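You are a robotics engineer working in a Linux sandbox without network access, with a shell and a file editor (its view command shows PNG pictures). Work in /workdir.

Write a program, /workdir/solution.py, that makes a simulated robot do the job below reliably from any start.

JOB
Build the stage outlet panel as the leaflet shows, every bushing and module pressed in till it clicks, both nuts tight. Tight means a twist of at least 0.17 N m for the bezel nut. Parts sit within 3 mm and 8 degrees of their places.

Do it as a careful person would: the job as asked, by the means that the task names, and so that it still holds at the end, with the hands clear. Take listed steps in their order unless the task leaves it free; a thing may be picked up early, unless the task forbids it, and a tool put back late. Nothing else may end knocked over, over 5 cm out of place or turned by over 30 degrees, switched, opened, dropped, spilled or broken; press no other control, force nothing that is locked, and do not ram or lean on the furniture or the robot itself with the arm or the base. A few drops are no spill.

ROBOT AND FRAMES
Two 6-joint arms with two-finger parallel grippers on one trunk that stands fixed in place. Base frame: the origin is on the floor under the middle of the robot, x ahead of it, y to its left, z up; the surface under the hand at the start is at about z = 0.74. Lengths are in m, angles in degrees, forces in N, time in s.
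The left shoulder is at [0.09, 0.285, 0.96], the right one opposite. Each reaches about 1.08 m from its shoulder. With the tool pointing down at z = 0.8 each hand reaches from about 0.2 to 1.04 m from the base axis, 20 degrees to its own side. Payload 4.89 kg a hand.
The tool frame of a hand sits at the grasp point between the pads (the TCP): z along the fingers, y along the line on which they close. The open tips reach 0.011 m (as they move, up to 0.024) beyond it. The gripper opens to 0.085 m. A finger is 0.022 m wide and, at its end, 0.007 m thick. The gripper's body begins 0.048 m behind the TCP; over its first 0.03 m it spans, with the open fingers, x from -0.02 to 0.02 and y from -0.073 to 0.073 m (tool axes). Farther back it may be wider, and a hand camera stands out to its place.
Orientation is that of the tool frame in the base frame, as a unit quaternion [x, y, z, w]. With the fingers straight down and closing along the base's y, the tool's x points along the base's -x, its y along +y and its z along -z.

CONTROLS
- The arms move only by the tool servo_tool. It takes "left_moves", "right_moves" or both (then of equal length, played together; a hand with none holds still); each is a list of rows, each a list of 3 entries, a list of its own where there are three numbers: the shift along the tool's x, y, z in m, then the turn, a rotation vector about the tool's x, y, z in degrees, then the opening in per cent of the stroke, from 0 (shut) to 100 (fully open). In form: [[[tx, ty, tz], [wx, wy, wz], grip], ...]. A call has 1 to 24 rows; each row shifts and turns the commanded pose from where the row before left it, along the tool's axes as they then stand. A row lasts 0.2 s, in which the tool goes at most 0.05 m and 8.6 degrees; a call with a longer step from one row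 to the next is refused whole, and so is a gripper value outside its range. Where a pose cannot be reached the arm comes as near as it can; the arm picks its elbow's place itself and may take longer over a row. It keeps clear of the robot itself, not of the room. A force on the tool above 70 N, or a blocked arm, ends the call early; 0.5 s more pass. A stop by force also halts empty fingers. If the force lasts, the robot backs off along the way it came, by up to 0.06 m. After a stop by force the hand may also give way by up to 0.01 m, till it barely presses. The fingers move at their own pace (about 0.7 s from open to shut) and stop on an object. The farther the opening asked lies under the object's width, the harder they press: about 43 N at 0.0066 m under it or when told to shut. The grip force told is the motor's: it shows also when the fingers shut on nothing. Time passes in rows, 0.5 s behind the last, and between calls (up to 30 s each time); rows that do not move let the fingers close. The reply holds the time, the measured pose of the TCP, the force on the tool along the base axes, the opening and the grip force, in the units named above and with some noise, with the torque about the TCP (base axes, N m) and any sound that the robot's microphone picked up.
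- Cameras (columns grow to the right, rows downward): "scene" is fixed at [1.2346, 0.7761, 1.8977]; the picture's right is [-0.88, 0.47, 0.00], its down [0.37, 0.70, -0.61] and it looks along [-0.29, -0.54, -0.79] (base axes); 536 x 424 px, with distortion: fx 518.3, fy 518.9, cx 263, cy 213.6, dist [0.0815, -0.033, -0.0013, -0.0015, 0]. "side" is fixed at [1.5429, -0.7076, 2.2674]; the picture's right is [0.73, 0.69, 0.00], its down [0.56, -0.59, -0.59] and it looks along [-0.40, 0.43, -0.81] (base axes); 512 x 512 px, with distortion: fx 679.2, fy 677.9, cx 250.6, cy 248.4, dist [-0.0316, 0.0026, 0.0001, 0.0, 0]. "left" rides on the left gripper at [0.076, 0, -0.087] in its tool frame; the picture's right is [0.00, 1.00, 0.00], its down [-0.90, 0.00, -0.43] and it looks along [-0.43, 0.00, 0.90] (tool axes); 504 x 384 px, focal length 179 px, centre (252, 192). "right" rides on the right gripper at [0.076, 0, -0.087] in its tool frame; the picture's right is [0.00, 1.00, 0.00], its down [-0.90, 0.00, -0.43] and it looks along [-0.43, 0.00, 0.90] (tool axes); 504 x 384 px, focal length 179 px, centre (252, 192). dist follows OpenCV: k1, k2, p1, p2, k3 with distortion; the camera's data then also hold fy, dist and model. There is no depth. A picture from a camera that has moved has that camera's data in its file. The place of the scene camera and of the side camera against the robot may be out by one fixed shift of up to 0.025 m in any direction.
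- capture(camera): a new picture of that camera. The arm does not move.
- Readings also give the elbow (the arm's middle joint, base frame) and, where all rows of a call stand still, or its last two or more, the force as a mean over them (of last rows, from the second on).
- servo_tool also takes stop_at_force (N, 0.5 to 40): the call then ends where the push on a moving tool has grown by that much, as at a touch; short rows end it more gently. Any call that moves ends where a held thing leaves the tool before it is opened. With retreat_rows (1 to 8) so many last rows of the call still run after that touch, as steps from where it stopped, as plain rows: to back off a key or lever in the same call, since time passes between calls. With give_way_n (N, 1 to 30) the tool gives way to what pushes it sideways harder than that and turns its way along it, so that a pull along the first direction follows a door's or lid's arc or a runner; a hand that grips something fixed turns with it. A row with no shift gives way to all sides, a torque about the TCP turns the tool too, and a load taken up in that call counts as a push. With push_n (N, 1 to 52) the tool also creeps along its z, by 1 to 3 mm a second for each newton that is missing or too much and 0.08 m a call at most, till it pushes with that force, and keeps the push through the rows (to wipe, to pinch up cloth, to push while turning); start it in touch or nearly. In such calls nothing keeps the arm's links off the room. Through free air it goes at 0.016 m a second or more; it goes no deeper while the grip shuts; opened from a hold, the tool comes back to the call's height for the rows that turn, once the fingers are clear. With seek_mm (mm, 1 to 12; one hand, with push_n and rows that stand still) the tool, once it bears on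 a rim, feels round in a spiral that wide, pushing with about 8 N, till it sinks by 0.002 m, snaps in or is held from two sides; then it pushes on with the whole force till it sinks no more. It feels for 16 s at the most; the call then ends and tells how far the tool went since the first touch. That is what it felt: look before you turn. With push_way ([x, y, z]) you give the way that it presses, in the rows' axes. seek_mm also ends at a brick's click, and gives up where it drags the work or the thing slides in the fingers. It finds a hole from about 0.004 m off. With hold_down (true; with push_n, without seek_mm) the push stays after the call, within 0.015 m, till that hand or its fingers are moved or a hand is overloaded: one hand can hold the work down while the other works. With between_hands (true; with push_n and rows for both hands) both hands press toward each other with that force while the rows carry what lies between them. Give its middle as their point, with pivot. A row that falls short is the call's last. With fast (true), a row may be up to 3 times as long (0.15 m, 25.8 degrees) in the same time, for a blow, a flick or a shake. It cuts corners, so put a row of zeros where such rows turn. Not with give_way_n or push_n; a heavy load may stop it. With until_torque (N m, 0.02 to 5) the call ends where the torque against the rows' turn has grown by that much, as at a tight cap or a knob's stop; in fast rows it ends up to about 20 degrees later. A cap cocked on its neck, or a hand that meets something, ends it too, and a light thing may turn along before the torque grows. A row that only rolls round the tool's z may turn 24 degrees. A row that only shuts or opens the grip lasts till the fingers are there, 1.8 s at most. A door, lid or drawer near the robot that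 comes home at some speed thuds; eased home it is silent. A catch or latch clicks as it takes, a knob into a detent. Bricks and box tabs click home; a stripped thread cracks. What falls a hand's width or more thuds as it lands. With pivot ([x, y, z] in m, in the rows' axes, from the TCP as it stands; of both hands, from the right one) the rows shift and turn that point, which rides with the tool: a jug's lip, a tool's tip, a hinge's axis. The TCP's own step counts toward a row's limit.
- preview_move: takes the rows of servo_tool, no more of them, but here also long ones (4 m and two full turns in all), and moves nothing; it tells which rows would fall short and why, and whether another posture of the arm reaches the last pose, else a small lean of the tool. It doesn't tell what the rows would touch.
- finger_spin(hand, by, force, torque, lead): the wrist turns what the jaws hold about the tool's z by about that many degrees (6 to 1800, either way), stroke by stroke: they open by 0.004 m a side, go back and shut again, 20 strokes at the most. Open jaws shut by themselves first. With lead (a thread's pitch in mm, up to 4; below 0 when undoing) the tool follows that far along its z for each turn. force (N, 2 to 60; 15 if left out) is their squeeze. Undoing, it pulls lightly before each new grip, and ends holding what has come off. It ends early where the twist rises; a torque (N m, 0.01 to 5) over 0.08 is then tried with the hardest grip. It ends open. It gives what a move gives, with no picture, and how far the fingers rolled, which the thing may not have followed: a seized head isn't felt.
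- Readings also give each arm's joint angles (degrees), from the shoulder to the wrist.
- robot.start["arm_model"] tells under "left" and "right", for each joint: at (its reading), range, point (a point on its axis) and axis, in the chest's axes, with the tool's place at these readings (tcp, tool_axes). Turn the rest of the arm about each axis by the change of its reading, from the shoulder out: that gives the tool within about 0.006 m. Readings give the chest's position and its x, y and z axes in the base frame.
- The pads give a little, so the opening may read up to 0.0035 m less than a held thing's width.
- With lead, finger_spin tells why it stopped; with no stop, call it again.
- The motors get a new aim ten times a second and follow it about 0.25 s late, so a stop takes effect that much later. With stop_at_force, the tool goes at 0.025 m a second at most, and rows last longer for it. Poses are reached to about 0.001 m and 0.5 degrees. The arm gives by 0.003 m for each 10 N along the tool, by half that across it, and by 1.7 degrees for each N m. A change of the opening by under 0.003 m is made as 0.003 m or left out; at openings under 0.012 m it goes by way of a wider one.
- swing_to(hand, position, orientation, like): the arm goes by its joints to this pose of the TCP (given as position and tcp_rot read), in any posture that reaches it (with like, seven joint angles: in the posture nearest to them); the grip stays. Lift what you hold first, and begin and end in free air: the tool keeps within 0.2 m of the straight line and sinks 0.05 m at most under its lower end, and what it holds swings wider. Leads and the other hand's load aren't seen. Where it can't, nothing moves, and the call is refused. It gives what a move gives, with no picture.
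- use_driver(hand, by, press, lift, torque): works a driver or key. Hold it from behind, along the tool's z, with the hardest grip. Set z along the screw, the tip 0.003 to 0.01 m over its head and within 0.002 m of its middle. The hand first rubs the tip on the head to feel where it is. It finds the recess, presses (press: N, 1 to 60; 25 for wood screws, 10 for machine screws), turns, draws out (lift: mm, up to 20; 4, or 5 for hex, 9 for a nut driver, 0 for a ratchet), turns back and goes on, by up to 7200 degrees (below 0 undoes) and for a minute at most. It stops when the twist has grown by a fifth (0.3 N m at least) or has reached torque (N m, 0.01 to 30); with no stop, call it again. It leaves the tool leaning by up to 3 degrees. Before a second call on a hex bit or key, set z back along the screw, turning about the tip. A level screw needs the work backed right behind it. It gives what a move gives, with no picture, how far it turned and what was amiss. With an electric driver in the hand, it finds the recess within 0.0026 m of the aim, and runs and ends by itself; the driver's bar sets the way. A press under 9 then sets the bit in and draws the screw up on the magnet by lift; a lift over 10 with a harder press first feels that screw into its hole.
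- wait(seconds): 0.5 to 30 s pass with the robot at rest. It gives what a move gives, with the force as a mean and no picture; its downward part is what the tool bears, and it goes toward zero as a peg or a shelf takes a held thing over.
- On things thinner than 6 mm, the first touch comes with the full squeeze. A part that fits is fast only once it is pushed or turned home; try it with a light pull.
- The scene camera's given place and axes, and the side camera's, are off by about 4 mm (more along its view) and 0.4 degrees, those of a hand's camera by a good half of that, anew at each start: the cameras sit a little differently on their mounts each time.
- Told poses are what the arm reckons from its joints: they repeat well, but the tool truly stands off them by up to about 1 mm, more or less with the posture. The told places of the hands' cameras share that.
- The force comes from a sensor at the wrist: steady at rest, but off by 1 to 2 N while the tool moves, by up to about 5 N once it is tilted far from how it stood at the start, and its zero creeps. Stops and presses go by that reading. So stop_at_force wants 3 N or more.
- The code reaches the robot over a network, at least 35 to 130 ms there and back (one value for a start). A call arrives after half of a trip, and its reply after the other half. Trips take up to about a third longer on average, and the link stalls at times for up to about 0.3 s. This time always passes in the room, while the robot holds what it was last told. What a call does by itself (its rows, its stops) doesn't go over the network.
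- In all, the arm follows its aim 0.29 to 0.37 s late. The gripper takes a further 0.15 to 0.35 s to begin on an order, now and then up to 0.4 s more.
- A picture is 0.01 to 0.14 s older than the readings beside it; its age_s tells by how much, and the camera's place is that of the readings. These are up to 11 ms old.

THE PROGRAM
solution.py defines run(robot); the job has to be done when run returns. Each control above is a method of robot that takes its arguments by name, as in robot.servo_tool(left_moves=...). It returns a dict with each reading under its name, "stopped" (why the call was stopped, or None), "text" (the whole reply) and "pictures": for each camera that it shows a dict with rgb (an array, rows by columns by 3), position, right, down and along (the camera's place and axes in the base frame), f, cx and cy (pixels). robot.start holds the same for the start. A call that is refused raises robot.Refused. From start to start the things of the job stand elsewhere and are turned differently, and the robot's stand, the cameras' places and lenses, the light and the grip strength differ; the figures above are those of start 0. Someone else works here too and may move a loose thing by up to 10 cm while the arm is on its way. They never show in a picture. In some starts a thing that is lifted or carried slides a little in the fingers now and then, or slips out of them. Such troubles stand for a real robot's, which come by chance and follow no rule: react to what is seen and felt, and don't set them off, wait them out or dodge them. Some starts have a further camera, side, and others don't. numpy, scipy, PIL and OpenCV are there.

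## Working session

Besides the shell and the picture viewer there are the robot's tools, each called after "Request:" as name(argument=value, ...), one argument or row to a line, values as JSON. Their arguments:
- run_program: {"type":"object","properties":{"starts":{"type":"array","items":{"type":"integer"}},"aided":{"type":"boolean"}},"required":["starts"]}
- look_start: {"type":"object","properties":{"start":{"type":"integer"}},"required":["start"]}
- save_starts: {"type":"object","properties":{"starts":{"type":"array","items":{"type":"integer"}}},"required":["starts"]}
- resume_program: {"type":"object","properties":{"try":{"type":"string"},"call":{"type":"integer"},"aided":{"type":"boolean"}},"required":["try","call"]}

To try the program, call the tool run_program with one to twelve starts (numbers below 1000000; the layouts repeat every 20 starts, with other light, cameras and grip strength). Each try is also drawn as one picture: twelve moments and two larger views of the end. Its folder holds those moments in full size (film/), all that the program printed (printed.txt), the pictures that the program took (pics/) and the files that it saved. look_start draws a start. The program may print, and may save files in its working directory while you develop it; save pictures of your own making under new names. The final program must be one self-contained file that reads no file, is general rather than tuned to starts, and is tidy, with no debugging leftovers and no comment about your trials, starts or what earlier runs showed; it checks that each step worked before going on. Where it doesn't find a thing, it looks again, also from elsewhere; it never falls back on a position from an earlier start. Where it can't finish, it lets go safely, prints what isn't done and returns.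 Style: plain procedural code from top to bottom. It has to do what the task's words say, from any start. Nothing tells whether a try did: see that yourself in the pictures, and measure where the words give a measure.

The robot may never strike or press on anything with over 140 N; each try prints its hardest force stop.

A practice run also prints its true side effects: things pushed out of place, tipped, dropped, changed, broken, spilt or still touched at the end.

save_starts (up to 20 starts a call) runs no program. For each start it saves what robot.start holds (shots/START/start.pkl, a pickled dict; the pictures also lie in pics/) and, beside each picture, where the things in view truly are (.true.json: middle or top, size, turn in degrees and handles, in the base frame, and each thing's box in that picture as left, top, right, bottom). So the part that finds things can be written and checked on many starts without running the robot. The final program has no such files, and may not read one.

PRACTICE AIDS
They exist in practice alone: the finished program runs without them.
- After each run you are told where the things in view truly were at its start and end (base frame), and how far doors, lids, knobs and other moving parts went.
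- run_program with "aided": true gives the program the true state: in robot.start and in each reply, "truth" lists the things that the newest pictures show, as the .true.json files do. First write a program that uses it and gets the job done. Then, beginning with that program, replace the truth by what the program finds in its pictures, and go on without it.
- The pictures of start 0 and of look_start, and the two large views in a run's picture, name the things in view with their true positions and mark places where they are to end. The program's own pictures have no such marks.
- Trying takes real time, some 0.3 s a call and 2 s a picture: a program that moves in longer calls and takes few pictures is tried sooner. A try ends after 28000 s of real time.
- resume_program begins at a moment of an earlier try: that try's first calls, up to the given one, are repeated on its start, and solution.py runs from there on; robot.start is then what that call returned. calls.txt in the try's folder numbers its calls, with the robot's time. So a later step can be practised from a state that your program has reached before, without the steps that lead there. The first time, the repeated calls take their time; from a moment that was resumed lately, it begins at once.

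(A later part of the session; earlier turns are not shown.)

```bash
cd /workdir && cat src/50_finding.py
```

```text
# ------------------------------------------------------------------ finding things

CELL = 2.0


def ramp(value, nil, full):
    return np.clip((value - nil) / (full - nil), 0, 1)


def colours(view):
    """How much each pixel looks like each colour, judged against the green table top."""
    if "colours" in view:
        return view["colours"]
    rows, columns = view["rgb"].shape[:2]
    pixels = np.mgrid[1.5:rows:4, 1.5:columns:4][::-1].transpose(1, 2, 0)
    rays = np.dstack([(pixels - view["centre"]) / view["f"], np.ones(pixels.shape[:2])]).reshape(-1, 3)
    covered = np.any([hidden(model, pose, apply(view["pose"], 400 * rays), view["pose"][:3, 3], 3.0)
                      for model, pose in view["covers"]], axis=0)
    free = cv2.resize(np.float32(~covered).reshape(pixels.shape[:2]), (columns, rows))
    logs = np.log(cv2.GaussianBlur(view["rgb"].astype(np.float32), (0, 0), 0.7) + 12)
    green, warm, light = logs @ np.float32([-0.5, 1, -0.5]), logs @ np.float32([1, 0, -1]), logs.mean(2)
    if view["hand"] not in state["table colour"]:
        table = (free > 0.9) & (green > np.percentile(green[free > 0.9], 60))
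        state["table colour"][view["hand"]] = np.median(green[table]), np.median(warm[table])
    green, warm = green - state["table colour"][view["hand"]][0], warm - state["table colour"][view["hand"]][1]
    table = free * ramp(green, -0.06, -0.03) * ramp(abs(warm), 0.15, 0.08) * ramp(light, 4.0, 4.4) + 1e-4
    light = light - cv2.blur(cv2.blur(light * table, (81, 81)), (81, 81)) / cv2.blur(cv2.blur(table, (81, 81)), (81, 81))
    thing = np.maximum(ramp(green, -0.035, -0.085), ramp(light, -0.7, -1.0))
    grey = thing * ramp(abs(warm - 0.03), 0.4, 0.2)
    hue = green / np.maximum(warm, 0.1)
    view["colours"] = {
        "free": free, "any": thing, "grey": grey, "pale": grey * ramp(light, -0.5, -0.2), "dark": grey * ramp(light, -0.05, -0.4),
        "blue": ramp(warm, -0.15, -0.4), "orange": ramp(warm, 0.5, 0.8) * ramp(abs(hue + 0.15), 0.18, 0.1),
        "red": ramp(warm, 0.2, 0.5) * ramp(hue, -0.25, -0.35), "brass": ramp(warm, 0.2, 0.45) * ramp(hue, -0.05, 0.03)}
    return view["colours"]


def plan_view(views, colour, xs, ys, z):
    """How much the views agree on the colour at each place of a level. Where none shows it, anything may be."""
    points = np.dstack([*np.meshgrid(xs, ys, indexing="ij"), np.full((len(xs), len(ys)), z)])
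    total, weights = 1e-15 * (colour == "any"), 1e-15
    for view in views:
        pixels, way = np.float32(project(view, points)), view["pose"][:3, 3] - points
        weight = cv2.remap(colours(view)["free"], pixels, None, cv2.INTER_LINEAR) * (way[..., 2] / (way ** 2).sum(2)) ** 3
        total = total + weight * cv2.remap(colours(view)[colour], pixels, None, cv2.INTER_LINEAR)
        weights = weights + weight
    return np.float32(total / weights)


def stencil(model, z, size):
    """Weights that count for a colour just within a level cut through the model, and against it just outside."""
    steps = np.arange(-size, size + 1) * CELL
    points = np.dstack([*np.meshgrid(steps, steps, indexing="ij"), np.full((len(steps),) * 2, z)])
    gap, whole = [distance(m, np.eye(4), points.reshape(-1, 3)).reshape(points.shape[:2]) for m in (
        [p[:3] + (z - 50, z + 50) + p[5:] for p in model if p[3] < z < p[4] and p[7] in roles]
        for roles in (("solid", "plain", "hole"), ("solid", "plain")))]
    inside, outside = ramp(gap, 0.5, -1.5), ramp(gap, 0.5, 3) * ramp(gap, 10, 6)
    holes, outside = outside * (whole < 0), outside * (whole >= 0)
    outside += holes * min(8, outside.sum() / (holes.sum() + 1e-9))
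    border = inside * ramp(gap, -10, -6)
    return np.float32((inside / inside.sum() + border / border.sum()) / 2 - outside / outside.sum())


def candidates(views, kind, middle, reach, count):
    """The likeliest places of a kind of thing within reach of the middle, as (score, pose)."""
    model, colour, levels, yaws = LOOKS[kind]
    size = int((max(np.hypot(p[1], p[2]) for p in model) / 2 + 10) / CELL)
    xs, ys = [m + CELL * np.arange(-int(r / CELL) - size, int(r / CELL) + size + 1) for m, r in zip(middle, reach)]
    plan = np.min([plan_view(views, colour, xs, ys, middle[2] + z) for z in levels], axis=0)
    weights = stencil(model, np.mean(levels), size)
    scores = np.array([cv2.filter2D(plan, -1, cv2.warpAffine(weights, cv2.getRotationMatrix2D(
        (size, size), float(yaw), 1), weights.shape))[size:-size, size:-size] for yaw in yaws])
    best, xs, ys, found = scores.max(0), xs[size:-size], ys[size:-size], []
    for _ in range(count):
        i, j = np.unravel_index(np.argmax(best), best.shape)
        found.append((best[i, j], frame((xs[i], ys[j], middle[2]), yaws[scores[:, i, j].argmax()])))
        best[np.hypot(xs[:, None] - xs[i], ys - ys[j]) < 22] = -1
    return found


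def silhouette(view, model, pose):
    """The pixels that a thing takes up."""
    mask = np.zeros(view["rgb"].shape[:2], np.uint8)
    for prism in model:
        ring = corners(prism)
        ends = np.float32(project(view, apply(pose, [np.c_[ring, np.full(len(ring), z)] for z in prism[3:5]])))
        if prism[7] == "hole":
            ends = cv2.intersectConvexConvex(ends[0], ends[1])[1]
        if prism[7] != "mark" and ends is not None:
            hull = cv2.convexHull(np.int32(16 * np.clip(ends.reshape(-1, 2), -20000, 20000)))
            cv2.fillConvexPoly(mask, hull, int(prism[7] != "hole"), shift=4)
    return mask


def singled_out(view, thing):
    """The view, without the known things that could be taken for this one."""
    colour, free = LOOKS[thing["kind"]][1], colours(view)["free"].copy()
    for other in state["things"]:
        shade = LOOKS[other["kind"]][1] if other["kind"] in LOOKS else "any"
        if other is not thing and (shade in (colour, "any") or {shade, colour} in ({"grey", "dark"}, {"grey", "pale"})):
            if colour == "brass" or other["kind"] != "rack":
                free[cv2.dilate(silhouette(view, MODELS[other["kind"]], other["pose"]), np.ones((3, 3))) > 0] = 0
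    return {**view, "told apart": free, "colours": {"free": colours(view)["free"], colour: free * colours(view)[colour]}}


def likeness(views, kind, pose):
    """How much more of its colour singled-out views show within a thing's outline than just outside it."""
    sums = np.zeros(4)
    for view in views:
        mask = silhouette(view, MODELS[kind], pose)
        if LOOKS[kind][1] in ("orange", "blue"):
            head, stem = silhouette(view, MODELS[kind][:1], pose), silhouette(view, MODELS[kind][1:], pose)
            mask = head if apply(inv(pose), view["pose"][:3, 3])[2] > MODELS[kind][0][3] else np.uint8(head > stem)
        x, y, width, height = cv2.boundingRect(mask)
        part = np.s_[max(0, y - 4):y + height + 4, max(0, x - 4):x + width + 4]
        inside, colour, clear = mask[part] > 0, view["colours"][LOOKS[kind][1]][part], view["told apart"][part]
        outside = cv2.dilate(mask[part], np.ones((9, 9))) > mask[part]
        sums += colour[inside].sum(), (0.1 + 0.9 * clear[inside]).sum(), colour[outside].sum(), clear[outside].sum()
    return sums[0] / (sums[1] + 1) - sums[2] / (sums[3] + 1)


def climb(views, kind, pose, freedoms, steps):
    """Shifts and turns a pose for as long as that makes it more like the pictures. Gives (likeness, pose)."""
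    best, lever = likeness(views, kind, pose), max(MODELS[kind][0][1:3]) / 2
    for step in steps:
        for change in np.tile(np.diag([1, 1, 1] + [45 / lever] * 3)[:freedoms], (2, 1)):
            for sign in BOTH:
                for _ in range(6):
                    pivot = frame(middle_of(MODELS[kind], pose))
                    moved = pivot @ twist(sign * step * change) @ inv(pivot) @ pose
                    score = likeness(views, kind, moved)
                    if score <= best:
                        break
                    best, pose = score, moved
    return best, pose


def edge_maps(view):
    """For twelve directions, how near each pixel is to a crisp edge that faces that way."""
    logs = np.log(cv2.GaussianBlur(view["rgb"].astype(np.float32), (0, 0), 0.8) + 30)
    slopes = cv2.Scharr(logs, -1, 1, 0) / 32 + 1j * cv2.Scharr(logs, -1, 0, 1) / 32
    slope = np.sqrt((slopes ** 2).mean(2))
    crests = cv2.Canny(np.int16(3000 * slope.real), np.int16(3000 * slope.imag), 30, 30, L2gradient=True) > 0
    strength, cone, maps = crests * ramp(abs(slope), 0.005, 0.05), -norm(np.mgrid[-3:4, -3:4], axis=0) / 4, []
    for angle in range(0, 180, 15):
        facing = ramp(abs(wrap(np.angle(slope, deg=True) - angle, 180)), 30, 12)
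        near = grey_dilation(np.float32(strength * facing), structure=cone)
        maps.append(near - cv2.blur(near, (25, 25)) / 2)
    return np.array(maps)


def small_guesses(views, thing, middle, reach, roll_step):
    """The poses of a small thing, over all ways of lying near the middle, whose edges the views bear out best."""
    kind, model, steps = thing["kind"], MODELS[thing["kind"]], np.arange(-reach, reach + 1, 1.5)
    places = np.array(list(product(steps, steps, range(-6, 30, 3)))) + [*middle[:2], 0]
    places[:, 2] += skyline(0, thing)[cells_of(places)]
    middle, windows, found = np.r_[middle[:2], np.median(places[:, 2])], [], []
    for view in views:
        if "edges" not in view:
            view["edges"] = np.concatenate([edge_maps(view), [view["colours"][LOOKS[kind][1]]]])
        maps = np.pad(0.3 + colours(view)["free"] * (view["edges"] - 0.3), ((0, 0), (60, 60), (60, 60)))
        pixels = np.clip(np.rint(project(view, places)).astype(int), 0, np.array(view["rgb"].shape[1::-1]) - 1)
        slid = np.lib.stride_tricks.sliding_window_view(maps, np.ptp(pixels, axis=0)[::-1] + 1, axis=(1, 2))
        windows.append(({**view, "covers": []}, slid, pixels.min(0) + 60, tuple((pixels - pixels.min(0)).T[::-1])))
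    for tilt, roll in product(sorted({0, 20, 38, 58, 106, 124, 142, 160, *TUMBLES[kind]}), range(0, SAME_SHAPE[kind][1], roll_step)):
        count = 24 if model[0][0] == "block" and not roll else 1 + int(24 * np.sin(np.radians(tilt)))
        for yaw in np.arange(count) * 360 / count:
            turn, scores = turned(yaw) @ twist([0, 0, 0, 0, tilt, 0]) @ turned(roll), 0
            pose = frame(middle - middle_of(model, turn)) @ turn
            for view, slid, corner, pixels in windows:
                points, tangents = visible_edges(view, [p for p in model if p[7] != "mark"], pose, step=3.0)
                if len(points):
                    spots, normals = edge_normals(view, pose, points, tangents)
                    angles = np.rint(np.degrees(np.arctan2(normals[:, 1], normals[:, 0])) / 15).astype(int) % 12
                    for weight, layers, at in ((1, angles, spots), (0.3, 12, project(view, apply(pose, core(model))))):
                        at = np.clip(np.rint(at - project(view, middle)).astype(int), -60, 60) + corner
                        scores = scores + weight * slid[layers, at[:, 1], at[:, 0]].mean(0)[pixels]
            found.append((np.max(scores), frame(places[np.argmax(scores)] - middle) @ pose))
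    return [pose for _, pose in sorted(found, key=lambda option: -option[0])]


def large_guesses(views, kind, seed):
    """The poses of a strip, plate or bezel near a rough one whose outlines the views bear out best."""
    model, found = MODELS[kind], []
    for roll, pitch in product((0, -30, 30, -60, 60, 90) if kind == "strip" else (0, -20, 20), (0, -15, 15, -35, 35)):
        turn = turned(yaw_of(seed)) @ twist([0, 0, 0, 0, pitch, 0]) @ twist([0, 0, 0, roll, 0, 0])
        found.append(climb(views, kind, frame(middle_of(model, seed) - middle_of(model, turn)) @ turn, 3, [3]))
    poses = [pose for _, pose in sorted(found, key=lambda option: -option[0])[:6]]
    return poses + [climb(views, kind, pose, 6, [3, 1.5])[1] for pose in poses]


def recognise(views, thing, seed, last):
    """Finds how a thing lies near a rough pose, whichever way it has fallen. Gives (score, pose)."""
    kind, model = thing["kind"], MODELS[thing["kind"]]

    def best_of(guesses):
        found = []
        for pose in guesses:
            for spread in (3, 1):
                pose, share = fit(views, model, pose, [spread] * 3 + [2 * spread] * 3, around(thing))
            rests = -4 < room(apply(pose, skin(model, 4.0)), thing) < 4 and room(apply(pose, core(model)), thing) > -1
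            like = likeness(views, kind, pose)
            coloured = like > 0.15 or LOOKS[kind][1] in ("pale", "grey", "dark")
            found.append((share + like / 3 if rests and coloured else 0.0, pose))
        return max(found, key=lambda option: option[0])

    if kind in TUMBLES:
        seed = small_guesses(views, thing, middle_of(model, seed), 36, 90)[0]
        return best_of(small_guesses(views, thing, middle_of(model, seed), 12, 18)[:8])
    fallen = [raised(last, -drop) for drop in range(0, 50, 6)]
    seed = best_of(large_guesses(views, kind, seed) + fallen)[1]
    return best_of([seed] + [seed @ frame(by * axis) for by in (-8, 8, -17, 17) for axis in np.eye(3)[:2]])


def read_face(view, kind, pose):
    """Turns a module's pose to agree with the marks on its face."""
    sign, marks = MARKS[kind]
    steps = np.arange(-12, 12.1, 0.25)
    grid = np.dstack([*np.meshgrid(steps, steps, indexing="ij"), np.full((len(steps),) * 2, FACE)])
    channel = view["rgb"][..., 2 if kind == "data module" else 0].astype(np.float32)
    face, grid = sample(channel, project(view, apply(pose, grid))), grid[6:-6, 6:-6]
    radius = 7 if kind == "audio module" else 10.5
    within = np.float32(ramp(norm(grid[..., :2], axis=2), radius + 0.5, radius - 0.5))
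    turns, scores = np.arange(-180, 180, {"audio module": 1, "power module": 90, "data module": 180}[kind]), []
    for turn in turns:
        points = apply(turned(-turn), grid.reshape(-1, 3))
        drawn = np.max([ramp(prism_distance(mark, points), 0.7, -0.7) for mark in marks], axis=0).reshape(within.shape)
        drawn = (drawn - np.average(drawn, weights=within)) * within
        scores.append(cv2.matchTemplate(face, np.float32(sign * drawn / norm(drawn)), cv2.TM_CCORR).max())
    return pose @ turned(turns[np.argmax(scores)])


def calibrate(hand, views, box):
    """Finds how the camera sits on the hand from views of the box all round. Gives the box's pose."""
    model, x = MODELS["box"], np.zeros(12)
    for reach in (7, 6, 5, 4, 3, 2, 2, 1.5, 1.5):
        matches = []
        for view in views:
            points, tangents = visible_edges(view, model, box @ twist(x[6:]))
            if len(points) > 8:
                matches.append((view, points) + match_edges(view, box @ twist(x[6:]), points, tangents, reach))

        def misses(step):
            return np.concatenate([((project({**v, "pose": v["told"] @ twist(step[:6])}, apply(box @ twist(step[6:]), p))
                                     - found) * normals).sum(1) for v, p, found, normals, _ in matches])

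        x = solve(misses, 0.1 * np.concatenate([m[4] for m in matches]), [3] * 3 + [0.3] * 3 + [9, 9, 9, 0, 0, 5], x, reach / 3)
        state["mount"][hand] = twist(x[:6])
        for view in views:
            view["pose"] = view["told"] @ state["mount"][hand]
    return box @ twist(x[6:])
```

```bash
cd /workdir && cat src/30_fit.py src/40_arms.py
```

```text
# ------------------------------------------------------------------ fitting models to pictures

def project(view, points):
    p = apply(inv(view["pose"]), points)
    return p[..., :2] / np.maximum(p[..., 2:], 1.0) * view["f"] + view["centre"]


def on_plane(view, pixels, z):
    ways = np.c_[(np.atleast_2d(pixels) - view["centre"]) / view["f"], np.ones(len(np.atleast_2d(pixels)))]
    ways = ways @ view["pose"][:3, :3].T
    eye = view["pose"][:3, 3]
    return eye + ways * (z - eye[2]) / np.minimum(ways[:, 2:], -0.05)


def sample(image, pixels):
    pixels = np.asarray(pixels, np.float32)
    flat = pixels.reshape(len(pixels), -1, 2)
    found = cv2.remap(image, flat[..., 0], flat[..., 1], cv2.INTER_CUBIC, borderMode=cv2.BORDER_REPLICATE)
    return found.reshape(pixels.shape[:-1] + image.shape[2:])


def in_sight(view, points, others=()):
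    """Which points lie in the picture, clear of the gripper and of other things."""
    pixels = project(view, points)
    seen = ((pixels > 5) & (pixels < np.array(view["rgb"].shape[1::-1]) - 6)).all(1)
    for model, pose in list(view["covers"]) + list(others):
        seen &= ~hidden(model, pose, points, view["pose"][:3, 3], 1.0)
    return seen


def visible_edges(view, model, pose, others=(), step=2.0):
    """Points on the model's edges that the camera can see, and their tangents, in the model's frame."""
    eye = apply(inv(pose), view["pose"][:3, 3])
    points, tangents = [], []
    for prism in model:
        shape, a, b, z0, z1, x, y, role = prism
        if role == "plain":
            continue
        ring, along = outline(prism, step if max(a, b) < 50 else 2 * step)
        for z in {z0, z1}:
            points.append(np.c_[ring, np.full(len(ring), z)])
            tangents.append(np.c_[along, np.zeros(len(ring))])
        if role == "solid":
            if shape == "round":
                bearing = np.arctan2(eye[1] - y, eye[0] - x)
                t = bearing + np.array([-1, 1]) * np.arccos(a / max(a, 2 * np.hypot(eye[0] - x, eye[1] - y)))
                posts = np.c_[np.cos(t), np.sin(t)] * a / 2
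            else:
                posts = np.array([[a, b], [a, -b], [-a, b], [-a, -b]]) / 2
            for z in np.arange(z0 + step, z1 - step / 2, step):
                points.append(np.c_[posts + [x, y], np.full(len(posts), z)])
                tangents.append(np.tile([0, 0, 1.0], (len(posts), 1)))
    points, tangents = np.vstack(points), np.vstack(tangents)
    seen = ~hidden(model, np.eye(4), points, eye) & in_sight(view, apply(pose, points), others)
    return points[seen], tangents[seen]


def edge_normals(view, pose, points, tangents):
    pixels = project(view, apply(pose, points))
    along = project(view, apply(pose, points + 0.1 * tangents)) - pixels
    along /= norm(along, axis=1, keepdims=True) + 1e-9
    return pixels, along[:, ::-1] * [1, -1]


def match_edges(view, pose, points, tangents, reach):
    """The picture's edges next to the model's: their pixels, normals and weights."""
    pixels, normals = edge_normals(view, pose, points, tangents)
    steps = np.arange(-reach - 1, reach + 1.01, 0.5)
    slope = sample(view["slope"][0], pixels[:, None] + steps[:, None] * normals[:, None]) * normals[:, None, :1]
    slope += sample(view["slope"][1], pixels[:, None] + steps[:, None] * normals[:, None]) * normals[:, None, 1:]
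    slope = norm(slope, axis=2)
    peaks = (slope[:, 1:-1] >= slope[:, :-2]) & (slope[:, 1:-1] > slope[:, 2:])
    best = np.argmax(peaks * slope[:, 1:-1] * np.exp(-(steps[1:-1] / reach) ** 2 * 1.5), axis=1)
    rows = np.arange(len(points))
    before, peak, after = slope[rows, best], slope[rows, best + 1], slope[rows, best + 2]
    offset = steps[best + 1] + 0.25 * np.clip((after - before) / np.maximum(2 * peak - before - after, 1e-6), -1, 1)
    found = pixels + offset[:, None] * normals
    weights = peaks[rows, best] * peak ** 2 / (peak ** 2 + 10.0 ** 2)
    # Edges that run close together blur into one, so they count for less.
    apart = pixels[None] - pixels[:, None]
    across = abs((apart * normals[:, None]).sum(2))
    crowded = (norm(apart, axis=2) < 3.2) & (across > 0.7) & (across < 2.6) & (abs(normals @ normals.T) > 0.92)
    return found, normals, weights * np.where(crowded.any(1), 0.25, 1.0)


def solve(misses, weights, spreads, start, scale):
    """Robust least squares on misses(x), with x held near zero by its spreads."""
    x, spreads = np.array(start, float), np.array(spreads, float)
    free = np.flatnonzero(spreads)
    base = misses(x)
    slopes = np.stack([(misses(x + 0.01 * np.eye(len(x))[i]) - base) / 0.01 for i in free], axis=1)
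    step = np.zeros(len(free))
    for _ in range(5):
        w = weights / (1 + ((base + slopes @ step) / scale) ** 2)
        normal = slopes.T @ (slopes * w[:, None]) + np.diag(spreads[free] ** -2)
        step = -np.linalg.solve(normal, slopes.T @ (w * base) + x[free] / spreads[free] ** 2)
    x[free] += step
    return x


def fit(views, model, pose, spreads, others=(), axes=None):
    """Refines a pose on the edges in the views. Gives the pose and the share of edges that agree.

    The spreads tell how far it may shift along and turn about the axes, which are level if none are given.
    """
    if axes is None:
        axes = frame(middle_of(model, pose), yaw_of(pose))
    x, local = np.zeros(6), inv(axes) @ pose
    for reach in (4, 3, 2, 1.5, 1.5):
        now, matches = axes @ twist(x) @ local, []
        for view in views:
            points, tangents = visible_edges(view, model, now, others)
            if len(points) > 8:
                matches.append((view, points) + match_edges(view, now, points, tangents, reach))
        if not matches:
            return pose, 0.0

        def misses(step):
            return np.concatenate([((project(v, apply(axes @ twist(step) @ local, p)) - found) * normals).sum(1)
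                                   for v, p, found, normals, _ in matches])

        weights = np.concatenate([m[4] for m in matches])
        x = solve(misses, weights, spreads, x, reach / 3)
    return axes @ twist(x) @ local, float(np.mean((abs(misses(x)) < 0.9) & (weights > 0.08)))


# ------------------------------------------------------------------ arms

SIDE = {"left": 1, "right": -1}
OTHER = {"left": "right", "right": "left"}
DOWN = np.diag([-1.0, 1, -1, 1])
CAMERA = np.array([76.0, 0, -87])
state = {}


def fingertip(opening):
    """How far the fingers reach beyond the tool's origin."""
    return np.sqrt(57.5 ** 2 - (opening / 2 - 5.7) ** 2) - 33


def gripper(opening):
    tip = fingertip(opening)
    return ([disc(75, -200, -65)] + [block(22, 7.5, tip - 38, tip, 0, s * (opening / 2 + 3.75)) for s in BOTH]
            + [block(15, 3, tip - 38, tip - 6.5, 0, s * (opening / 2 + 9)) for s in BOTH]
            + [block(39, 31, -65, tip - 38, 0, s * (opening / 2 + 16)) for s in BOTH])


def hand_skin(opening):
    """Points over the gripper, its camera and the sloping backs of its fingers."""
    backs = [(x, s * (opening / 2 + 7.3 + up / 2), fingertip(opening) - up)
             for x in (-7.5, 0, 7.5) for s in BOTH for up in np.geomspace(7, 80, 20)]
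    return np.vstack([skin(gripper(opening) + [block(36, 42, -110, -76, 78)], 4.0), backs])


def tool_pose(x, y, z, yaw=0.0, lean_x=0.0, lean_y=0.0):
    """The tool pointing down, turned by yaw, with its fingers leaning toward +x and +y."""
    return twist([x, y, z, lean_y, -lean_x, 0]) @ turned(yaw) @ DOWN


def rest_pose(hand):
    return tool_pose(700, 450 * SIDE[hand], 1060)


def aimed_at(point, away, yaw, lean_x, lean_y):
    """A pose of the tool from which its camera looks at a point."""
    return tool_pose(*point, yaw, lean_x, lean_y) @ frame((away / 8, 0, -away) - CAMERA)


def arm_posture(hand, pose):
    """The bearing of the arm's plane, how far the arm is stretched, and its links as (end, end, radius)."""
    side = SIDE[hand]
    shoulder = np.array([60, 420 * side, 960.0])
    wrist = pose[:3, 3] - 242 * pose[:3, 2]
    way = wrist - shoulder
    bearing = np.arctan2(way[1], way[0]) + side * np.arcsin(134 / max(134, norm(way[:2])))
    ahead = np.array([np.cos(bearing), np.sin(bearing), 0])
    across = np.array([-ahead[1], ahead[0], 0])
    link = np.cross(pose[:3, 2], across)
    inward = -side * across
    cuff = wrist - 134 * inward - 100 * link / norm(link)
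    out, up = (cuff - shoulder) @ ahead, cuff[2] - shoulder[2]
    stretch = np.hypot(out, up)
    rise = np.arctan2(up, out) + np.arccos(min(1, (425 ** 2 + stretch ** 2 - 392 ** 2) / (2 * 425 * stretch)))
    elbow = shoulder + 425 * (ahead * np.cos(rise) + [0, 0, np.sin(rise)])
    links = [(shoulder + 138 * inward, elbow + 138 * inward, 55), (elbow + 138 * inward, elbow, 60), (elbow, cuff, 64),
             (cuff, cuff + 134 * inward, 67), (cuff + 134 * inward, wrist, 67)]
    return np.degrees(bearing), stretch, links


def tool_coordinates(hand, pose):
    """The arguments of tool_pose, with the yaw counted the way that the wrist can turn."""
    axis = pose[:3, 2]
    lean = axis[:2] / (norm(axis[:2]) + 1e-9) * np.degrees(np.arctan2(norm(axis[:2]), -axis[2]))
    yaw = yaw_of(twist([0, 0, 0, -lean[1], lean[0], 0]) @ pose @ DOWN)
    bearing = arm_posture(hand, pose)[0]
    return np.array([*pose[:3, 3], bearing + wrap(yaw - bearing), *lean])


def between(hand, start, end, step, turn):
    """Poses along the straight way from start to end."""
    a, b = tool_coordinates(hand, start), tool_coordinates(hand, end)
    count = int(max(norm((b - a)[:3]) / step, (abs(b[3] - a[3]) + norm((b - a)[4:])) / turn)) + 1
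    return [tool_pose(*q) for q in np.linspace(a, b, count + 1)]


def note(reply):
    state["readings"].update(reply)
    if state["pressed"] and any(sound in str(reply.get("heard")) for sound in ("snap", "click")):
        state["pressed"]["clicked"] = state["pressed"]["kind"] in CLICKING
    return reply


def tool(hand):
    """The measured pose of the tool."""
    pose = frame(np.array(state["readings"][hand + "_position"]) * 1000)
    pose[:3, :3] = Rotation.from_quat(state["readings"][hand + "_tcp_rot"]).as_matrix()
    return pose


def opening_of(hand):
    return state["readings"][hand + "_opening"] * 1000


def force_on(hand):
    return np.array(state["readings"][hand + "_ft_force"])


def move(hand, *poses, opening=None, step=40.0, turn=8.0, still=0, **options):
    """Takes the tool through the poses. Tells whether something stopped it."""
    if opening is not None:
        state["grip"][hand] = float(np.clip(opening / 0.85, 0, 100))
    way = [state["aim"][hand]]
    for pose in poses:
        way += between(hand, way[-1], pose, step, turn)[1:]
    way += [way[-1]] * (still if poses else max(still, 1))
    steps = [inv(a) @ b for a, b in zip(way, way[1:])]
    rows = [[(s[:3, 3] / 1000).tolist(), Rotation.from_matrix(s[:3, :3]).as_rotvec(degrees=True).tolist(),
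             state["grip"][hand]] for s in steps]
    for first in range(0, len(rows), 24):
        reply = note(state["robot"].servo_tool(**{hand + "_moves": rows[first:first + 24]}, **options))
        if reply["stopped"] or "out of reach" in reply["text"]:
            state["aim"][hand] = tool(hand)
            if state["held"] and "left the tool" in reply["text"]:
                lose(hand)
            return True
    state["aim"][hand] = way[-1]
    return False


def lose(hand):
    """Notes where the held thing has slipped out, and breaks off what the hand was doing."""
    thing, state["held"] = state["held"], None
    thing["pose"], thing["astray"] = tool(hand) @ thing["in hand"], True
    raise RuntimeError("the %s slipped out of the fingers" % thing["kind"])


def settle(hand):
    """In free air: draws the reckoned aim toward where the tool has come to rest."""
    aim, now = tool_coordinates(hand, state["aim"][hand]), tool_coordinates(hand, tool(hand))
    state["aim"][hand] = tool_pose(*(aim + (1.0 if norm(now - aim) > 3 else 0.4) * (now - aim)))


def look(hand):
    """Takes a picture with a hand's camera."""
    picture = note(state["robot"].capture(camera=hand))["pictures"][hand]
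    told = frame(np.array(picture["position"]) * 1000)
    told[:3, :3] = np.c_[picture["right"], picture["down"], picture["along"]]
    return make_view(hand, picture["rgb"], told, picture["f"], (picture["cx"], picture["cy"]), tool(hand), opening_of(hand))


def make_view(hand, rgb, told, f, centre, at, opening):
    smooth = cv2.GaussianBlur(rgb.astype(np.float32), (0, 0), 0.6)
    return {"hand": hand, "rgb": rgb, "told": told, "pose": told @ state["mount"][hand], "f": f, "tool": at,
            "centre": np.array(centre) - 0.5, "covers": [(gripper(opening), at)], "opening": opening,
            "slope": [cv2.Scharr(smooth, -1, 1, 0) / 32, cv2.Scharr(smooth, -1, 0, 1) / 32]}
```

```bash
cd /workdir && cat src/60_planning.py src/70_looking.py
```

```text
# ------------------------------------------------------------------ planning

def things(kind):
    return [thing for thing in state["things"] if thing["kind"] == kind]


def loose():
    """The parts that are neither built in nor in the hand."""
    return [t for t in state["things"] if t["kind"] in COUNTS and not t.get("placed") and t is not state["held"]]


def around(thing):
    """The models and poses of the things near one."""
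    return [(MODELS[t["kind"]], t["pose"]) for t in state["things"]
            if t is not thing and norm(t["pose"][:3, 3] - thing["pose"][:3, 3]) < 200]


def room(points, skip=None):
    """How far the points keep from the table and from everything known on it, up to 30."""
    gap = min(30, points[:, 2].min() - state["table"])
    for thing in state["things"]:
        if thing is not skip:
            model = MODELS[thing["kind"]]
            local = apply(inv(thing["pose"]), points)
            bounds = np.max([[abs(p[5]) + p[1] / 2, abs(p[6]) + p[2] / 2, p[4]] for p in model], axis=0) + max(gap, 0)
            near = (abs(local[:, :2]) < bounds[:2]).all(1) & (local[:, 2] < bounds[2])
            if near.any():
                gap = min(gap, distance(model, thing["pose"], points[near]).min())
    return gap


def strain(hand, pose):
    """How awkward a pose is for the arm; infinite where it is out of reach or too near the leaflet or the box."""
    bearing, stretch, links = arm_posture(hand, pose)
    turn = abs(tool_coordinates(hand, pose)[3] - bearing)
    if stretch > 808 or turn > 165 or min(b[2] - radius for _, b, radius in links) < state["table"] + 25:
        return np.inf
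    gap, points = 99, np.linspace([link[0] for link in links], [link[1] for link in links], 20).reshape(-1, 3)
    for kind, model in (("leaflet", MODELS["leaflet"]), ("box", [block(140, 220, 0, RIM)])):
        for thing in things(kind):
            gap = min(gap, (distance(model, thing["pose"], points).reshape(20, -1) - [link[2] for link in links]).min())
    return np.inf if gap < 12 else 2 * ramp(stretch, 760, 808) + 3 * ramp(gap, 68, 20) + 6 * ramp(gap, 20, 12) + ramp(turn, 60, 165)


def has_tumbled(kind, pose):
    return kind in TUMBLES and tilt_of(pose) > 15


def lies_flat(kind, pose):
    return kind == "strip" and tilt_of(pose) > 38


def holds(kind, pose):
    """The ways to hold a thing that lies in a pose, as (the tool's pose in the thing's frame, width)."""
    _, length, breadth, neck, top = MODELS[kind][0][:5]
    places = [(frame((x, y, z), yaw), width) for x, y, z, yaw, width in HOLDS[kind]]
    # A pitched pad reaches lowest at one corner, so that corner is brought nearer to the middle.
    shifts = [(pitch, np.clip(pitch / 4, -5, 5)) for pitch in sorted(np.linspace(-62, 62, 17), key=abs)] + [(0, -7.5), (0, 7.5)]
    options = [((11 - abs(shift)) * np.sin(np.radians(abs(pitch))), pitch, shift, 0) for pitch, shift in shifts]
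    if lies_flat(kind, pose):
        face = twist([0, 0, top / 2, -90 * np.sign(pose[2, 1]), 0, 0])
        places = [(face @ twist([x, 0, 0, roll, 0, 0]) @ frame((0, 0, -1.3 - abs(roll) / 3), yaw), top)
                  for x in (-53, 53, -43, 43) for yaw in (0, 180) for roll in (0, -8, 8, -16, 16)]
    elif has_tumbled(kind, pose):
        places = [(frame((0, 0, (neck + top) / 2), yaw), width) for width, yaw in {length: 90, breadth: 0}.items()]
        places += [(twist([0, 0, top / 2, 90 * s, 0, 0]), top) for s in BOTH if abs(pose[2, 2]) < 0.3]
        options = [(0, pitch, shift, 3 if abs(pitch) < 120 else 0) for shift in (0, -6, 6) for pitch in range(-180, 180, 15)]
    return [(place @ tool_pose(0, 0, level, 0, pitch) @ frame((-shift, 0, depth - fingertip(width))), width)
            for level, pitch, shift, depth in options for place, width in places]


def hold_cost(hand, thing, pose, hold):
    """The cost of a hold on a thing that lies in a pose, and the best of the poses that are alike."""
    grasp, width = hold
    key = hand, id(thing), pose.tobytes(), grasp.tobytes()
    if key not in state["costs"]:
        best = np.inf, pose
        for turn in (SAME_SHAPE if has_tumbled(thing["kind"], thing["pose"]) else ALIKE).get(thing["kind"], [0]):
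            at = pose @ turned(turn) @ grasp
            if at[2, 2] > -0.45 or abs(at[2, 1]) > 0.6:
                continue
            lean = 180 - tilt_of(at)
            cost = lean / 15 + ramp(lean, 45, 60) + 10 * abs(at[2, 1]) + 2 * (width > 50)
            if cost < best[0]:
                cost += strain(hand, at) / 2
            if cost < best[0]:
                cost += strain(hand, raised(at, max(30, state["table"] + STUD_TOP + 15 - pose[2, 3]))) / 2
            if cost < best[0]:
                points = apply(raised(at, 3), hand_skin(width + 5))
                gap = room(points, thing)
                cost += np.inf if gap < 1 or points[:, 2].min() < state["table"] + 3 else 4 * ramp(gap, 4, 1)
            if cost < best[0]:
                best = cost, pose @ turned(turn)
        state["costs"][key] = best
    return state["costs"][key]


def plan_carry(thing, start, end, upright=False, bound=np.inf):
    """The best hand and hold to take a thing from one pose to another, if any costs less than the bound."""
    best = {"cost": np.inf}
    for hold in holds(thing["kind"], start):
        for hand in SIDE:
            lean = sum(180 - tilt_of(pose @ hold[0]) for pose in (start, end) if tilt_of(pose) < 5)
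            if lean / 15 < bound and not (upright and lean > 5):
                early, here = hold_cost(hand, thing, start, hold)
                if early < bound:
                    late, there = hold_cost(hand, thing, end, hold)
                    if early + late < bound:
                        bound = early + late - 0.2
                        best = {"cost": early + late, "hand": hand, "hold": hold, "start": here, "end": there}
    return best


def resting(thing, spot, turn):
    """The pose of a thing that lies on the table, turned as given, with its middle at a spot."""
    points = apply(turn, skin(MODELS[thing["kind"]], 2.0))
    return frame([*(spot - middle_of(MODELS[thing["kind"]], turn)[:2]), state["table"] - points[:, 2].min()]) @ turn


def free_spots(thing, margin=18, pull=2.0):
    """Places on the table where a thing can be set down: first those near to it and, by the pull, to the box."""
    box, half = things("box")[0]["pose"][:2, 3], np.array(MODELS[thing["kind"]][0][1:3]) / 2
    others = np.vstack([apply(t["pose"], skin(MODELS[t["kind"]], 8.0)) for t in state["things"] if t is not thing])
    others = others[others[:, 2] < state["table"] + 60, :2]
    spots = [box + (x, y) for x in range(-180, 60, 30) for y in range(-560, 561, 40)]
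    spots = [spot for spot in spots if (abs(others - spot) - np.maximum(half, 20)).max(1).min() > margin
             and is_vacant(thing["kind"], frame((*spot, state["table"])), thing)]
    return sorted(spots, key=lambda spot: norm(spot - thing["pose"][:2, 3]) + pull * norm(spot - box))[:40:2]


def is_vacant(kind, pose, skip=None):
    """Whether no other known thing takes up that part of the table."""
    points = apply(pose, skin(MODELS[kind][:1], 5.0) * [0.7, 0.7, 1])
    for other in state["things"]:
        if other is not skip:
            prism = MODELS[other["kind"]][0]
            flat = frame(other["pose"][:3, 3], yaw_of(other["pose"]))
            if prism_distance(prism[:3] + (-99, 199) + prism[5:], apply(inv(flat), points)).min() < 0:
                return False
    return True


def plan_righting(thing):
    """A carry that stands a tumbled thing up, or lays it on its side for that, or at least takes it into the open."""
    kind, start, roomy = thing["kind"], thing["pose"], free_spots(thing, 90, 0.5)[:3]
    rolls, side = (0,) if MODELS[kind][0][0] == "round" else (0, 90), twist([0, 0, 0, 0, TUMBLES[kind][0], 0])
    standing = [resting(thing, spot, turned(roll)) for spot in free_spots(thing, 45, 0.5)[:2] + roomy for roll in rolls]
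    lying = [resting(thing, spot, turned(yaw) @ side @ turned(roll)) for spot, yaw, roll in product(roomy, (180, 90, -90), rolls)]
    as_is = [resting(thing, spot, turned(yaw) @ start) for spot in roomy for yaw in range(0, 360, 60)]

    def first_good(pose, ends):
        best = {"cost": np.inf}
        for end in ends:
            carry = plan_carry(thing, pose, end, bound=best["cost"] - 1)
            if carry["cost"] < np.inf and (ends is not lying or first_good(end, standing)["cost"] < 13):
                best = carry
            if best["cost"] < 12:
                break
        return best

    best = first_good(start, standing)
    for ends, bearable in ((lying, 15), (as_is, 22)):
        if best["cost"] > bearable:
            best = min(best, first_good(start, ends), key=lambda carry: carry["cost"])
    return best


def plan(thing, goal):
    """The next carry on a thing's way to its goal, and whether it ends there."""
    if has_tumbled(thing["kind"], thing["pose"]):
        return plan_righting(thing), False
    if lies_flat(thing["kind"], thing["pose"]):
        return plan_carry(thing, thing["pose"], thing["pose"]), True
    upright = thing["kind"] == "nut"
    best = direct = plan_carry(thing, thing["pose"], goal, upright)
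    cost = direct["cost"]
    for spot in free_spots(thing) if cost > 10 else []:
        stop = resting(thing, spot, turned(yaw_of(goal)))
        first = plan_carry(thing, thing["pose"], stop, bound=cost - 2)
        if first["cost"] < np.inf:
            rest = plan_carry(thing, stop, goal, upright, cost - 2 - first["cost"])["cost"]
            if first["cost"] + 2 + min(rest, 100) < cost:
                best, cost = first, first["cost"] + 2 + min(rest, 100)
    return best, best is direct


def skyline(margin, skip):
    """A map in steps of 4 of how high the things on the table stand, each grown by the margin."""
    heights = np.full((400, 500), state["table"] + margin)
    for thing in state["things"]:
        for prism in MODELS[thing["kind"]] if thing is not skip else []:
            if prism[7] in ("solid", "plain"):
                cells = cells_of(apply(thing["pose"], skin([prism], 20.0)))
                low, high = np.maximum(np.min(cells, axis=1) - 8, 0), np.minimum(np.max(cells, axis=1) + 9, heights.shape)
                i, j = np.mgrid[low[0]:high[0], low[1]:high[1]].reshape(2, -1)
                tops = apply(inv(thing["pose"]), np.c_[4 * i, 4 * j - 1000, np.full(len(i), 1500)])
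                enter, leave = crossing(prism, tops, np.tile(-1500 * thing["pose"][2, :3], (len(i), 1)), margin)
                heights[i, j] = np.maximum(heights[i, j], np.where(enter < leave, 1500 * (1 - enter), 0))
    return heights


def cells_of(points):
    return tuple(np.clip(np.rint((points[:, :2] + [0, 1000]) / 4).astype(int), 0, (399, 499)).T)


def height_over(heights, points):
    """How far points keep over a skyline."""
    return (points[:, 2] - heights[cells_of(points)]).min()


def route(hand, stations, points, heights):
    """Poses through the stations that clear the skyline: low with a thing in the hand, else in one arch."""
    step, turn = (12, 5) if state["held"] else (25, 8)
    poses = stations[:1] + [pose for a, b in zip(stations, stations[1:]) for pose in between(hand, a, b, step, turn)[1:]]
    own = np.array([pose[2, 3] for pose in poses])
    levels = own - [height_over(heights, apply(pose, points)) for pose in poses]
    if state["held"]:
        levels = grey_closing(grey_dilation(levels, 3), 7)
    else:
        levels = np.maximum(own, grey_dilation(levels, 3))
        levels = np.minimum(np.maximum.accumulate(levels), np.maximum.accumulate(levels[::-1])[::-1])
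    for floor in state["table"] + np.arange(0, 400, 15):
        way = [raised(pose, max(level, floor) - pose[2, 3]) for pose, level in zip(poses, levels)]
        if floor > levels.min() - 15 and all(strain(hand, pose) < np.inf for pose in way[1:-1]):
            return way
    return None


def travel(hand, goal, opening=None):
    """Takes the tool to a pose clear of everything on the table, with the other arm out of the way."""
    if state["active"] not in (hand, None):
        park(state["active"])
    state["active"] = hand
    start, held = state["aim"][hand], state["held"]
    points = np.vstack([hand_skin(opening_of(hand)), hand_skin(opening or opening_of(hand))])
    span, detours = goal[:3, 3] - start[:3, 3], [[]]
    heights = skyline(min(10 if held else 16, 3 + 0.15 * norm(span[:2]) + 20 * norm(goal[:3, :3] - start[:3, :3])), held)
    if held:
        points = np.vstack([points, apply(held["in hand"], skin(MODELS[held["kind"]], 4.0))])
        half = (tool_coordinates(hand, start) + tool_coordinates(hand, goal)) / 2
        detours += [[tool_pose(*(half + np.r_[along * span[:2] + aside * span[1::-1] * [1, -1], 0, 0, 0, 0]))]
                    for along in (-0.2, 0.1, 0.4) for aside in (-0.5, -0.3, -0.15, 0.15, 0.3, 0.5) if norm(span[:2]) > 60]
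    ways = [way for way in (route(hand, [start, *via, goal], points, heights) for via in detours) if way]
    if ways:
        way = min(ways, key=lambda way: sum(15 + apply(pose, points)[:, 2].min() - state["table"] for pose in way))
    else:
        way = route(hand, [start, tool_pose(790, 220 * SIDE[hand], max(start[2, 3], goal[2, 3])), goal], points, heights)
    if not way:
        raise RuntimeError("the %s arm has no clear way" % hand)
    stopped = move(hand, *way, goal, opening=opening, step=20 if held else 45, still=2)
    settle(hand)
    if stopped or norm(tool(hand)[:3, 3] - goal[:3, 3]) > 6:
        raise RuntimeError("the %s arm did not get where it was sent" % hand)


def park(hand):
    state["active"] = hand
    travel(hand, rest_pose(hand))
    state["active"] = None


# ------------------------------------------------------------------ looking

def look_from(hand, x, y, z, yaw=0, lean_x=0, lean_y=0):
    """A picture from near a pose given as for the left hand; the right hand takes its mirror image."""
    side = SIDE[hand]
    for aside in range(0, 200, 15):
        pose = tool_pose(x, side * (y + aside), z + aside / 3, side * yaw, lean_x, side * lean_y)
        if strain(hand, pose) < 3.5 and room(apply(pose, hand_skin(85))) > 20:
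            break
    travel(hand, pose, 85)
    return look(hand)


def look_round(point, away):
    """Up to three pictures of a point from different sides."""
    options, heights, points = {hand: [] for hand in SIDE}, skyline(30, None), hand_skin(85)
    for yaw, lean_x, lean_y in product((0, 70, -70, 140, -140), (-20, 0, 20, 40), (-28, 0, 28)):
        for extra in (0, 15, 30, 45, 70):
            pose = aimed_at(point, away + extra, yaw, lean_x, lean_y)
            if height_over(heights, apply(pose, points)) > 0:
                screened = any(hidden(MODELS[t["kind"]], t["pose"], [point], apply(pose, CAMERA))[0]
                               for t in things("box") + things("leaflet"))
                for hand in SIDE:
                    if strain(hand, pose) < 4 and strain(hand, raised(pose, 60)) < np.inf:
                        options[hand].append((strain(hand, pose) / 8 + abs(yaw) / 800 + extra / 300 + screened, pose))
                break
    hand, views = max(SIDE, key=lambda name: len(options[name])), []
    for _ in options[hand][:3]:
        def merit(option):
            return min([norm(option[1][:3, 2] - view["tool"][:3, 2]) for view in views] or [-option[1][2, 2]]) - option[0]

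        travel(hand, max(options[hand], key=merit)[1], 85)
        views.append(look(hand))
    return views


def survey():
    """Finds the leaflet and the box, calibrates both cameras on the box and lists the parts."""
    state["things"], views = things("leaflet"), []
    for hand in SIDE:
        move(hand, raised(tool(hand), max(0, 1100 - tool(hand)[2, 3])), tool_pose(740, 330 * SIDE[hand], 1100), still=2)
        views.append(look(hand))
    foot = candidates(views, "leaflet", (560, 0, state["table"]), (130, 250), 1)[0][1]
    state["things"], views = [{"kind": "leaflet", "pose": foot @ twist([100, 0, 5, 0, 60, 0])}], []
    for hand in ("right", "left"):
        round_box = [look_from(hand, 820, 80, 960)]
        box = candidates(round_box, "box", (850, 0, state["table"]), (150, 200), 1)[0][1]
        state["things"] = things("leaflet") + [{"kind": "box", "pose": box}]
        x, y, z = box[0, 3], SIDE[hand] * box[1, 3], box[2, 3] + 140
        for place in ((x - 15, y + 90, z, 90), (x + 5, y + 50, z, 0, 12), (x - 15, y + 20, z, -90, 0, -25),
                      (x - 65, y + 40, z, -150), (x - 15, y + 20, z, -150, 25, -10)):
            round_box.append(look_from(hand, *place))
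        state["box"][hand] = things("box")[0]["pose"] = calibrate(hand, round_box, box)
        views += round_box[:3] + [look_from(hand, *place) for place in (
            (960, 300, 920, 0, 12), (830, 330, 930), (690, 330, 930), (760, 120, 930))]
    if norm(state["box"]["left"][:3, 3] - state["box"]["right"][:3, 3]) > 5:
        raise RuntimeError("the two cameras disagree on the box")
    state["table"] = np.mean([box[2, 3] for box in state["box"].values()])
    for kind, count in COUNTS.items():
        for score, pose in candidates(views, kind, (850, 0, state["table"]), (330, 560), count + 12):
            if score > 0.35 and len(things(kind)) < count and is_vacant(kind, pose):
                pose = raised(pose, 5.5 * (kind == "strip"))
                near = sorted(views, key=lambda view: norm(view["pose"][:3, 3] - pose[:3, 3]))[:4]
                state["things"].append({"kind": kind, "pose": fit(near, MODELS[kind], pose, (3, 3, 0, 0, 0, 3))[0]})
    if things("strip"):
        middle = np.mean([strip["pose"][:2, 3] for strip in things("strip")], axis=0)
        state["things"].append({"kind": "rack", "pose": frame((*middle, state["table"]), yaw_of(things("strip")[0]["pose"]))})
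    for kind, count in COUNTS.items():
        for _ in range(count - len(things(kind))):
            state["things"].append({"kind": kind, "pose": raised(state["box"]["left"], -100), "astray": True})
    return True


def sightings(views, thing, spot, reach):
    """Rough poses near a spot where views agree on a thing's colour and something bears it, the likeliest first."""
    kind, heights, found = thing["kind"], skyline(0, thing), []
    model, _, levels, _ = LOOKS[kind]
    cut = skin(model[:1], 6.0) * [1, 1, 0] + [0, 0, np.mean(levels)]
    for level in (-32, -18, 0, 16, 34, 50, 66) if views else ():
        for score, pose in candidates(views, kind, (*spot, state["table"] + level), (reach, reach), 8):
            points = apply(pose, cut)
            over = points[:, 2] - heights[cells_of(points)]
            seen = sum(in_sight(view, points, [(MODELS["leaflet"], things("leaflet")[0]["pose"])]).mean() for view in views)
            on_table = (abs(pose[:2, 3] - (820, 0)) < (330, 660)).all()
            if score > 0.15 and over.min() < 36 and over.max() > 0 and seen > len(views) / 2 and on_table:
                found.append((score, pose))
    return [pose for _, pose in sorted(found, key=lambda option: -option[0])]


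def levelled(thing, pose):
    """A pose that has been found, set right where the thing lies level."""
    kind, model = thing["kind"], MODELS[thing["kind"]]
    if kind == "strip" and pose[2, 2] < 0:
        pose = pose @ twist([0, 0, model[0][4], 180, 0, 0])
    roll = 90 * np.sign(pose[2, 1]) * lies_flat(kind, pose)
    turn = turned(yaw_of(pose)) @ twist([0, 0, 0, roll, 0, 0])
    level = frame(middle_of(model, pose) - middle_of(model, turn)) @ turn
    return level if abs(apply(level - pose, skin(model, 8.0))).max() < 1.8 else pose


def search(thing):
    """Looks for a thing that is not where it was: first round there and on the box, then all over the table."""
    kind, model, last = thing["kind"], MODELS[thing["kind"]], thing["pose"]
    spots, tried = sorted(product((700, 980), range(-440, 441, 220)), key=lambda spot: norm(spot - last[:2, 3])), []
    on_box = [things("box")[0]["pose"] @ frame((x, y, FLOOR)) for x in (-35, 35) for y in (-105, -35, 35, 105) if kind in TUMBLES]
    on_box.sort(key=lambda pose: norm(pose[:3, 3] - last[:3, 3]))
    heights = skyline(0, thing)

    def views_of(spot, away):
        point = np.array([*spot, heights[cells_of(np.array([spot]))][0] + 12])
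        return [singled_out(view, thing) for view in look_round(point, away)]

    for spot in [last[:2, 3]] + spots:
        wide, seeds = views_of(spot, 250), []
        for seed in sightings(wide, thing, spot, 170):
            if all(norm(seed[:2, 3] - other[:2, 3]) > 30 for other in tried + seeds):
                seeds.append(seed)
        seeds, on_box = seeds[:2] + on_box, []
        for seed in seeds:
            tried.append(seed)
            close = views_of(seed[:2, 3], 115 + max(model[0][1:3]) / 2) or wide
            if close:
                thing["pose"] = (sightings(close, thing, seed[:2, 3], 30) + [seed])[-1 if kind in TUMBLES else 0]
                score, pose = recognise(close, thing, thing["pose"], last)
                if score > 0.8:
                    pose = levelled(thing, pose)
                    if kind not in TUMBLES and pose[:3, 0] @ last[:3, 0] < 0:
                        pose = pose @ turned(180)
                    # A thing that turns up where it was doubted is just hard to make out.
                    thing.update(pose=pose, astray=False, faint=norm(middle_of(model, pose) - middle_of(model, last)) < 2)
                    return
                thing["pose"] = last
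    thing["astray"] = False


def locate(thing, views):
    """Brings a thing's pose up to date, and breaks off the step if it is not where it was expected."""
    kind, model = thing["kind"], MODELS[thing["kind"]]
    plain = model[0][0] == "round" and not has_tumbled(kind, thing["pose"])
    leans = kind == "strip" and not lies_flat(kind, thing["pose"])
    pose, share = fit(views, model, thing["pose"], (2, 2, 0.3, 2 * leans, 0, 0 if plain else 3), around(thing))
    if share < (0.35 if thing.get("faint") else 0.62) or norm(pose[:3, 3] - thing["pose"][:3, 3]) > 5:
        thing["astray"] = True
        raise RuntimeError("the %s is not where it was" % kind)
    thing["pose"] = pose


def watch(view):
    """Breaks off the step if a loose thing that should be in plain sight is gone."""
    for thing in loose():
        points = apply(thing["pose"], skin(MODELS[thing["kind"]][:1], 6.0))
        if (norm(points.mean(0) - view["pose"][:3, 3]) < 260 and in_sight(view, points, around(thing)).mean() > 0.9
                and sample(singled_out(view, thing)["told apart"], project(view, points)).mean() > 0.6
                and likeness([singled_out(view, thing)], thing["kind"], thing["pose"]) < 0.1):
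            thing["astray"] = not thing.get("faint")
    if any(thing.get("astray") for thing in loose()):
        raise RuntimeError("a part has been moved")


def side_view(hand, thing):
    """A picture from the idle hand of what is held over the box. The box ties the two arms' reckonings together."""
    idle = OTHER[hand]
    move(idle, aimed_at(thing["pose"][:3, 3], 260, 0, 5, 50 * SIDE[hand]), opening=40, still=2)
    view = look(idle)
    move(idle, rest_pose(idle), still=2)
    settle(idle)
    covers = [(gripper(opening_of(hand)), tool(hand))]
    box = fit([view], MODELS["box"], state["box"][idle], (1, 1, 0.5, 0, 0, 0.2), covers + around(things("box")[0]))[0]
    view["pose"] = state["box"][hand] @ inv(box) @ view["pose"]
    view["covers"] += covers
    return view


def check_hold(hand, needed=0.45):
    """Measures how the held thing sits in the fingers, and gives the picture."""
    thing, view = state["held"], look(hand)
    if opening_of(hand) < state["grip"][hand] * 0.85 + 1.2:
        lose(hand)
    model, before = MODELS[thing["kind"]], view["tool"] @ thing["in hand"]
    thing["pose"], views = before, [view]
    # A hand's own camera sees a strip only edge-on.
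    if thing["kind"] == "strip" and thing is state["pressed"]:
        views.append(side_view(hand, thing))
    pose, share = fit(views, model, before, (0.7, 0.7, 0.15, 0.7, 0.7, 0 if model[0][0] == "round" else 1.5), around(thing))
    shift = norm(middle_of(model, pose) - middle_of(model, before))
    if share < 0.75 or shift > 1:
        tips, merit = view["tool"] @ frame((0, 0, fingertip(view["opening"]))), share + 0.08 - 0.06 * shift
        for drop, x, pitch in product((0.5, 4, 7, 10), (0, -3, 3), (0,) if thing["kind"] in TUMBLES else (0, -6, 6)):
            guess = raised(tips @ twist([x, 0, 0, 0, pitch, 0]) @ inv(tips) @ before, -drop)
            slid, agreed = fit(views, model, guess, (1, 0.5, 2, 1, 2, 0.1 if model[0][0] == "round" else 1), around(thing), tips)
            aside, tilt = (middle_of(model, slid) - middle_of(model, before))[:2], tilt_of(inv(before) @ slid)
            worth = agreed - 0.04 * norm(aside) - 0.02 * min(tilt, 4)
            if worth > merit:
                pose, share, merit = slid, agreed, worth
    if share < needed:
        raise RuntimeError("the %s sits askew in the fingers" % thing["kind"])
    if share > 0.45:
        thing["pose"], thing["in hand"] = pose, inv(view["tool"]) @ pose
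    view["covers"].append((model, thing["pose"]))
    return view
```

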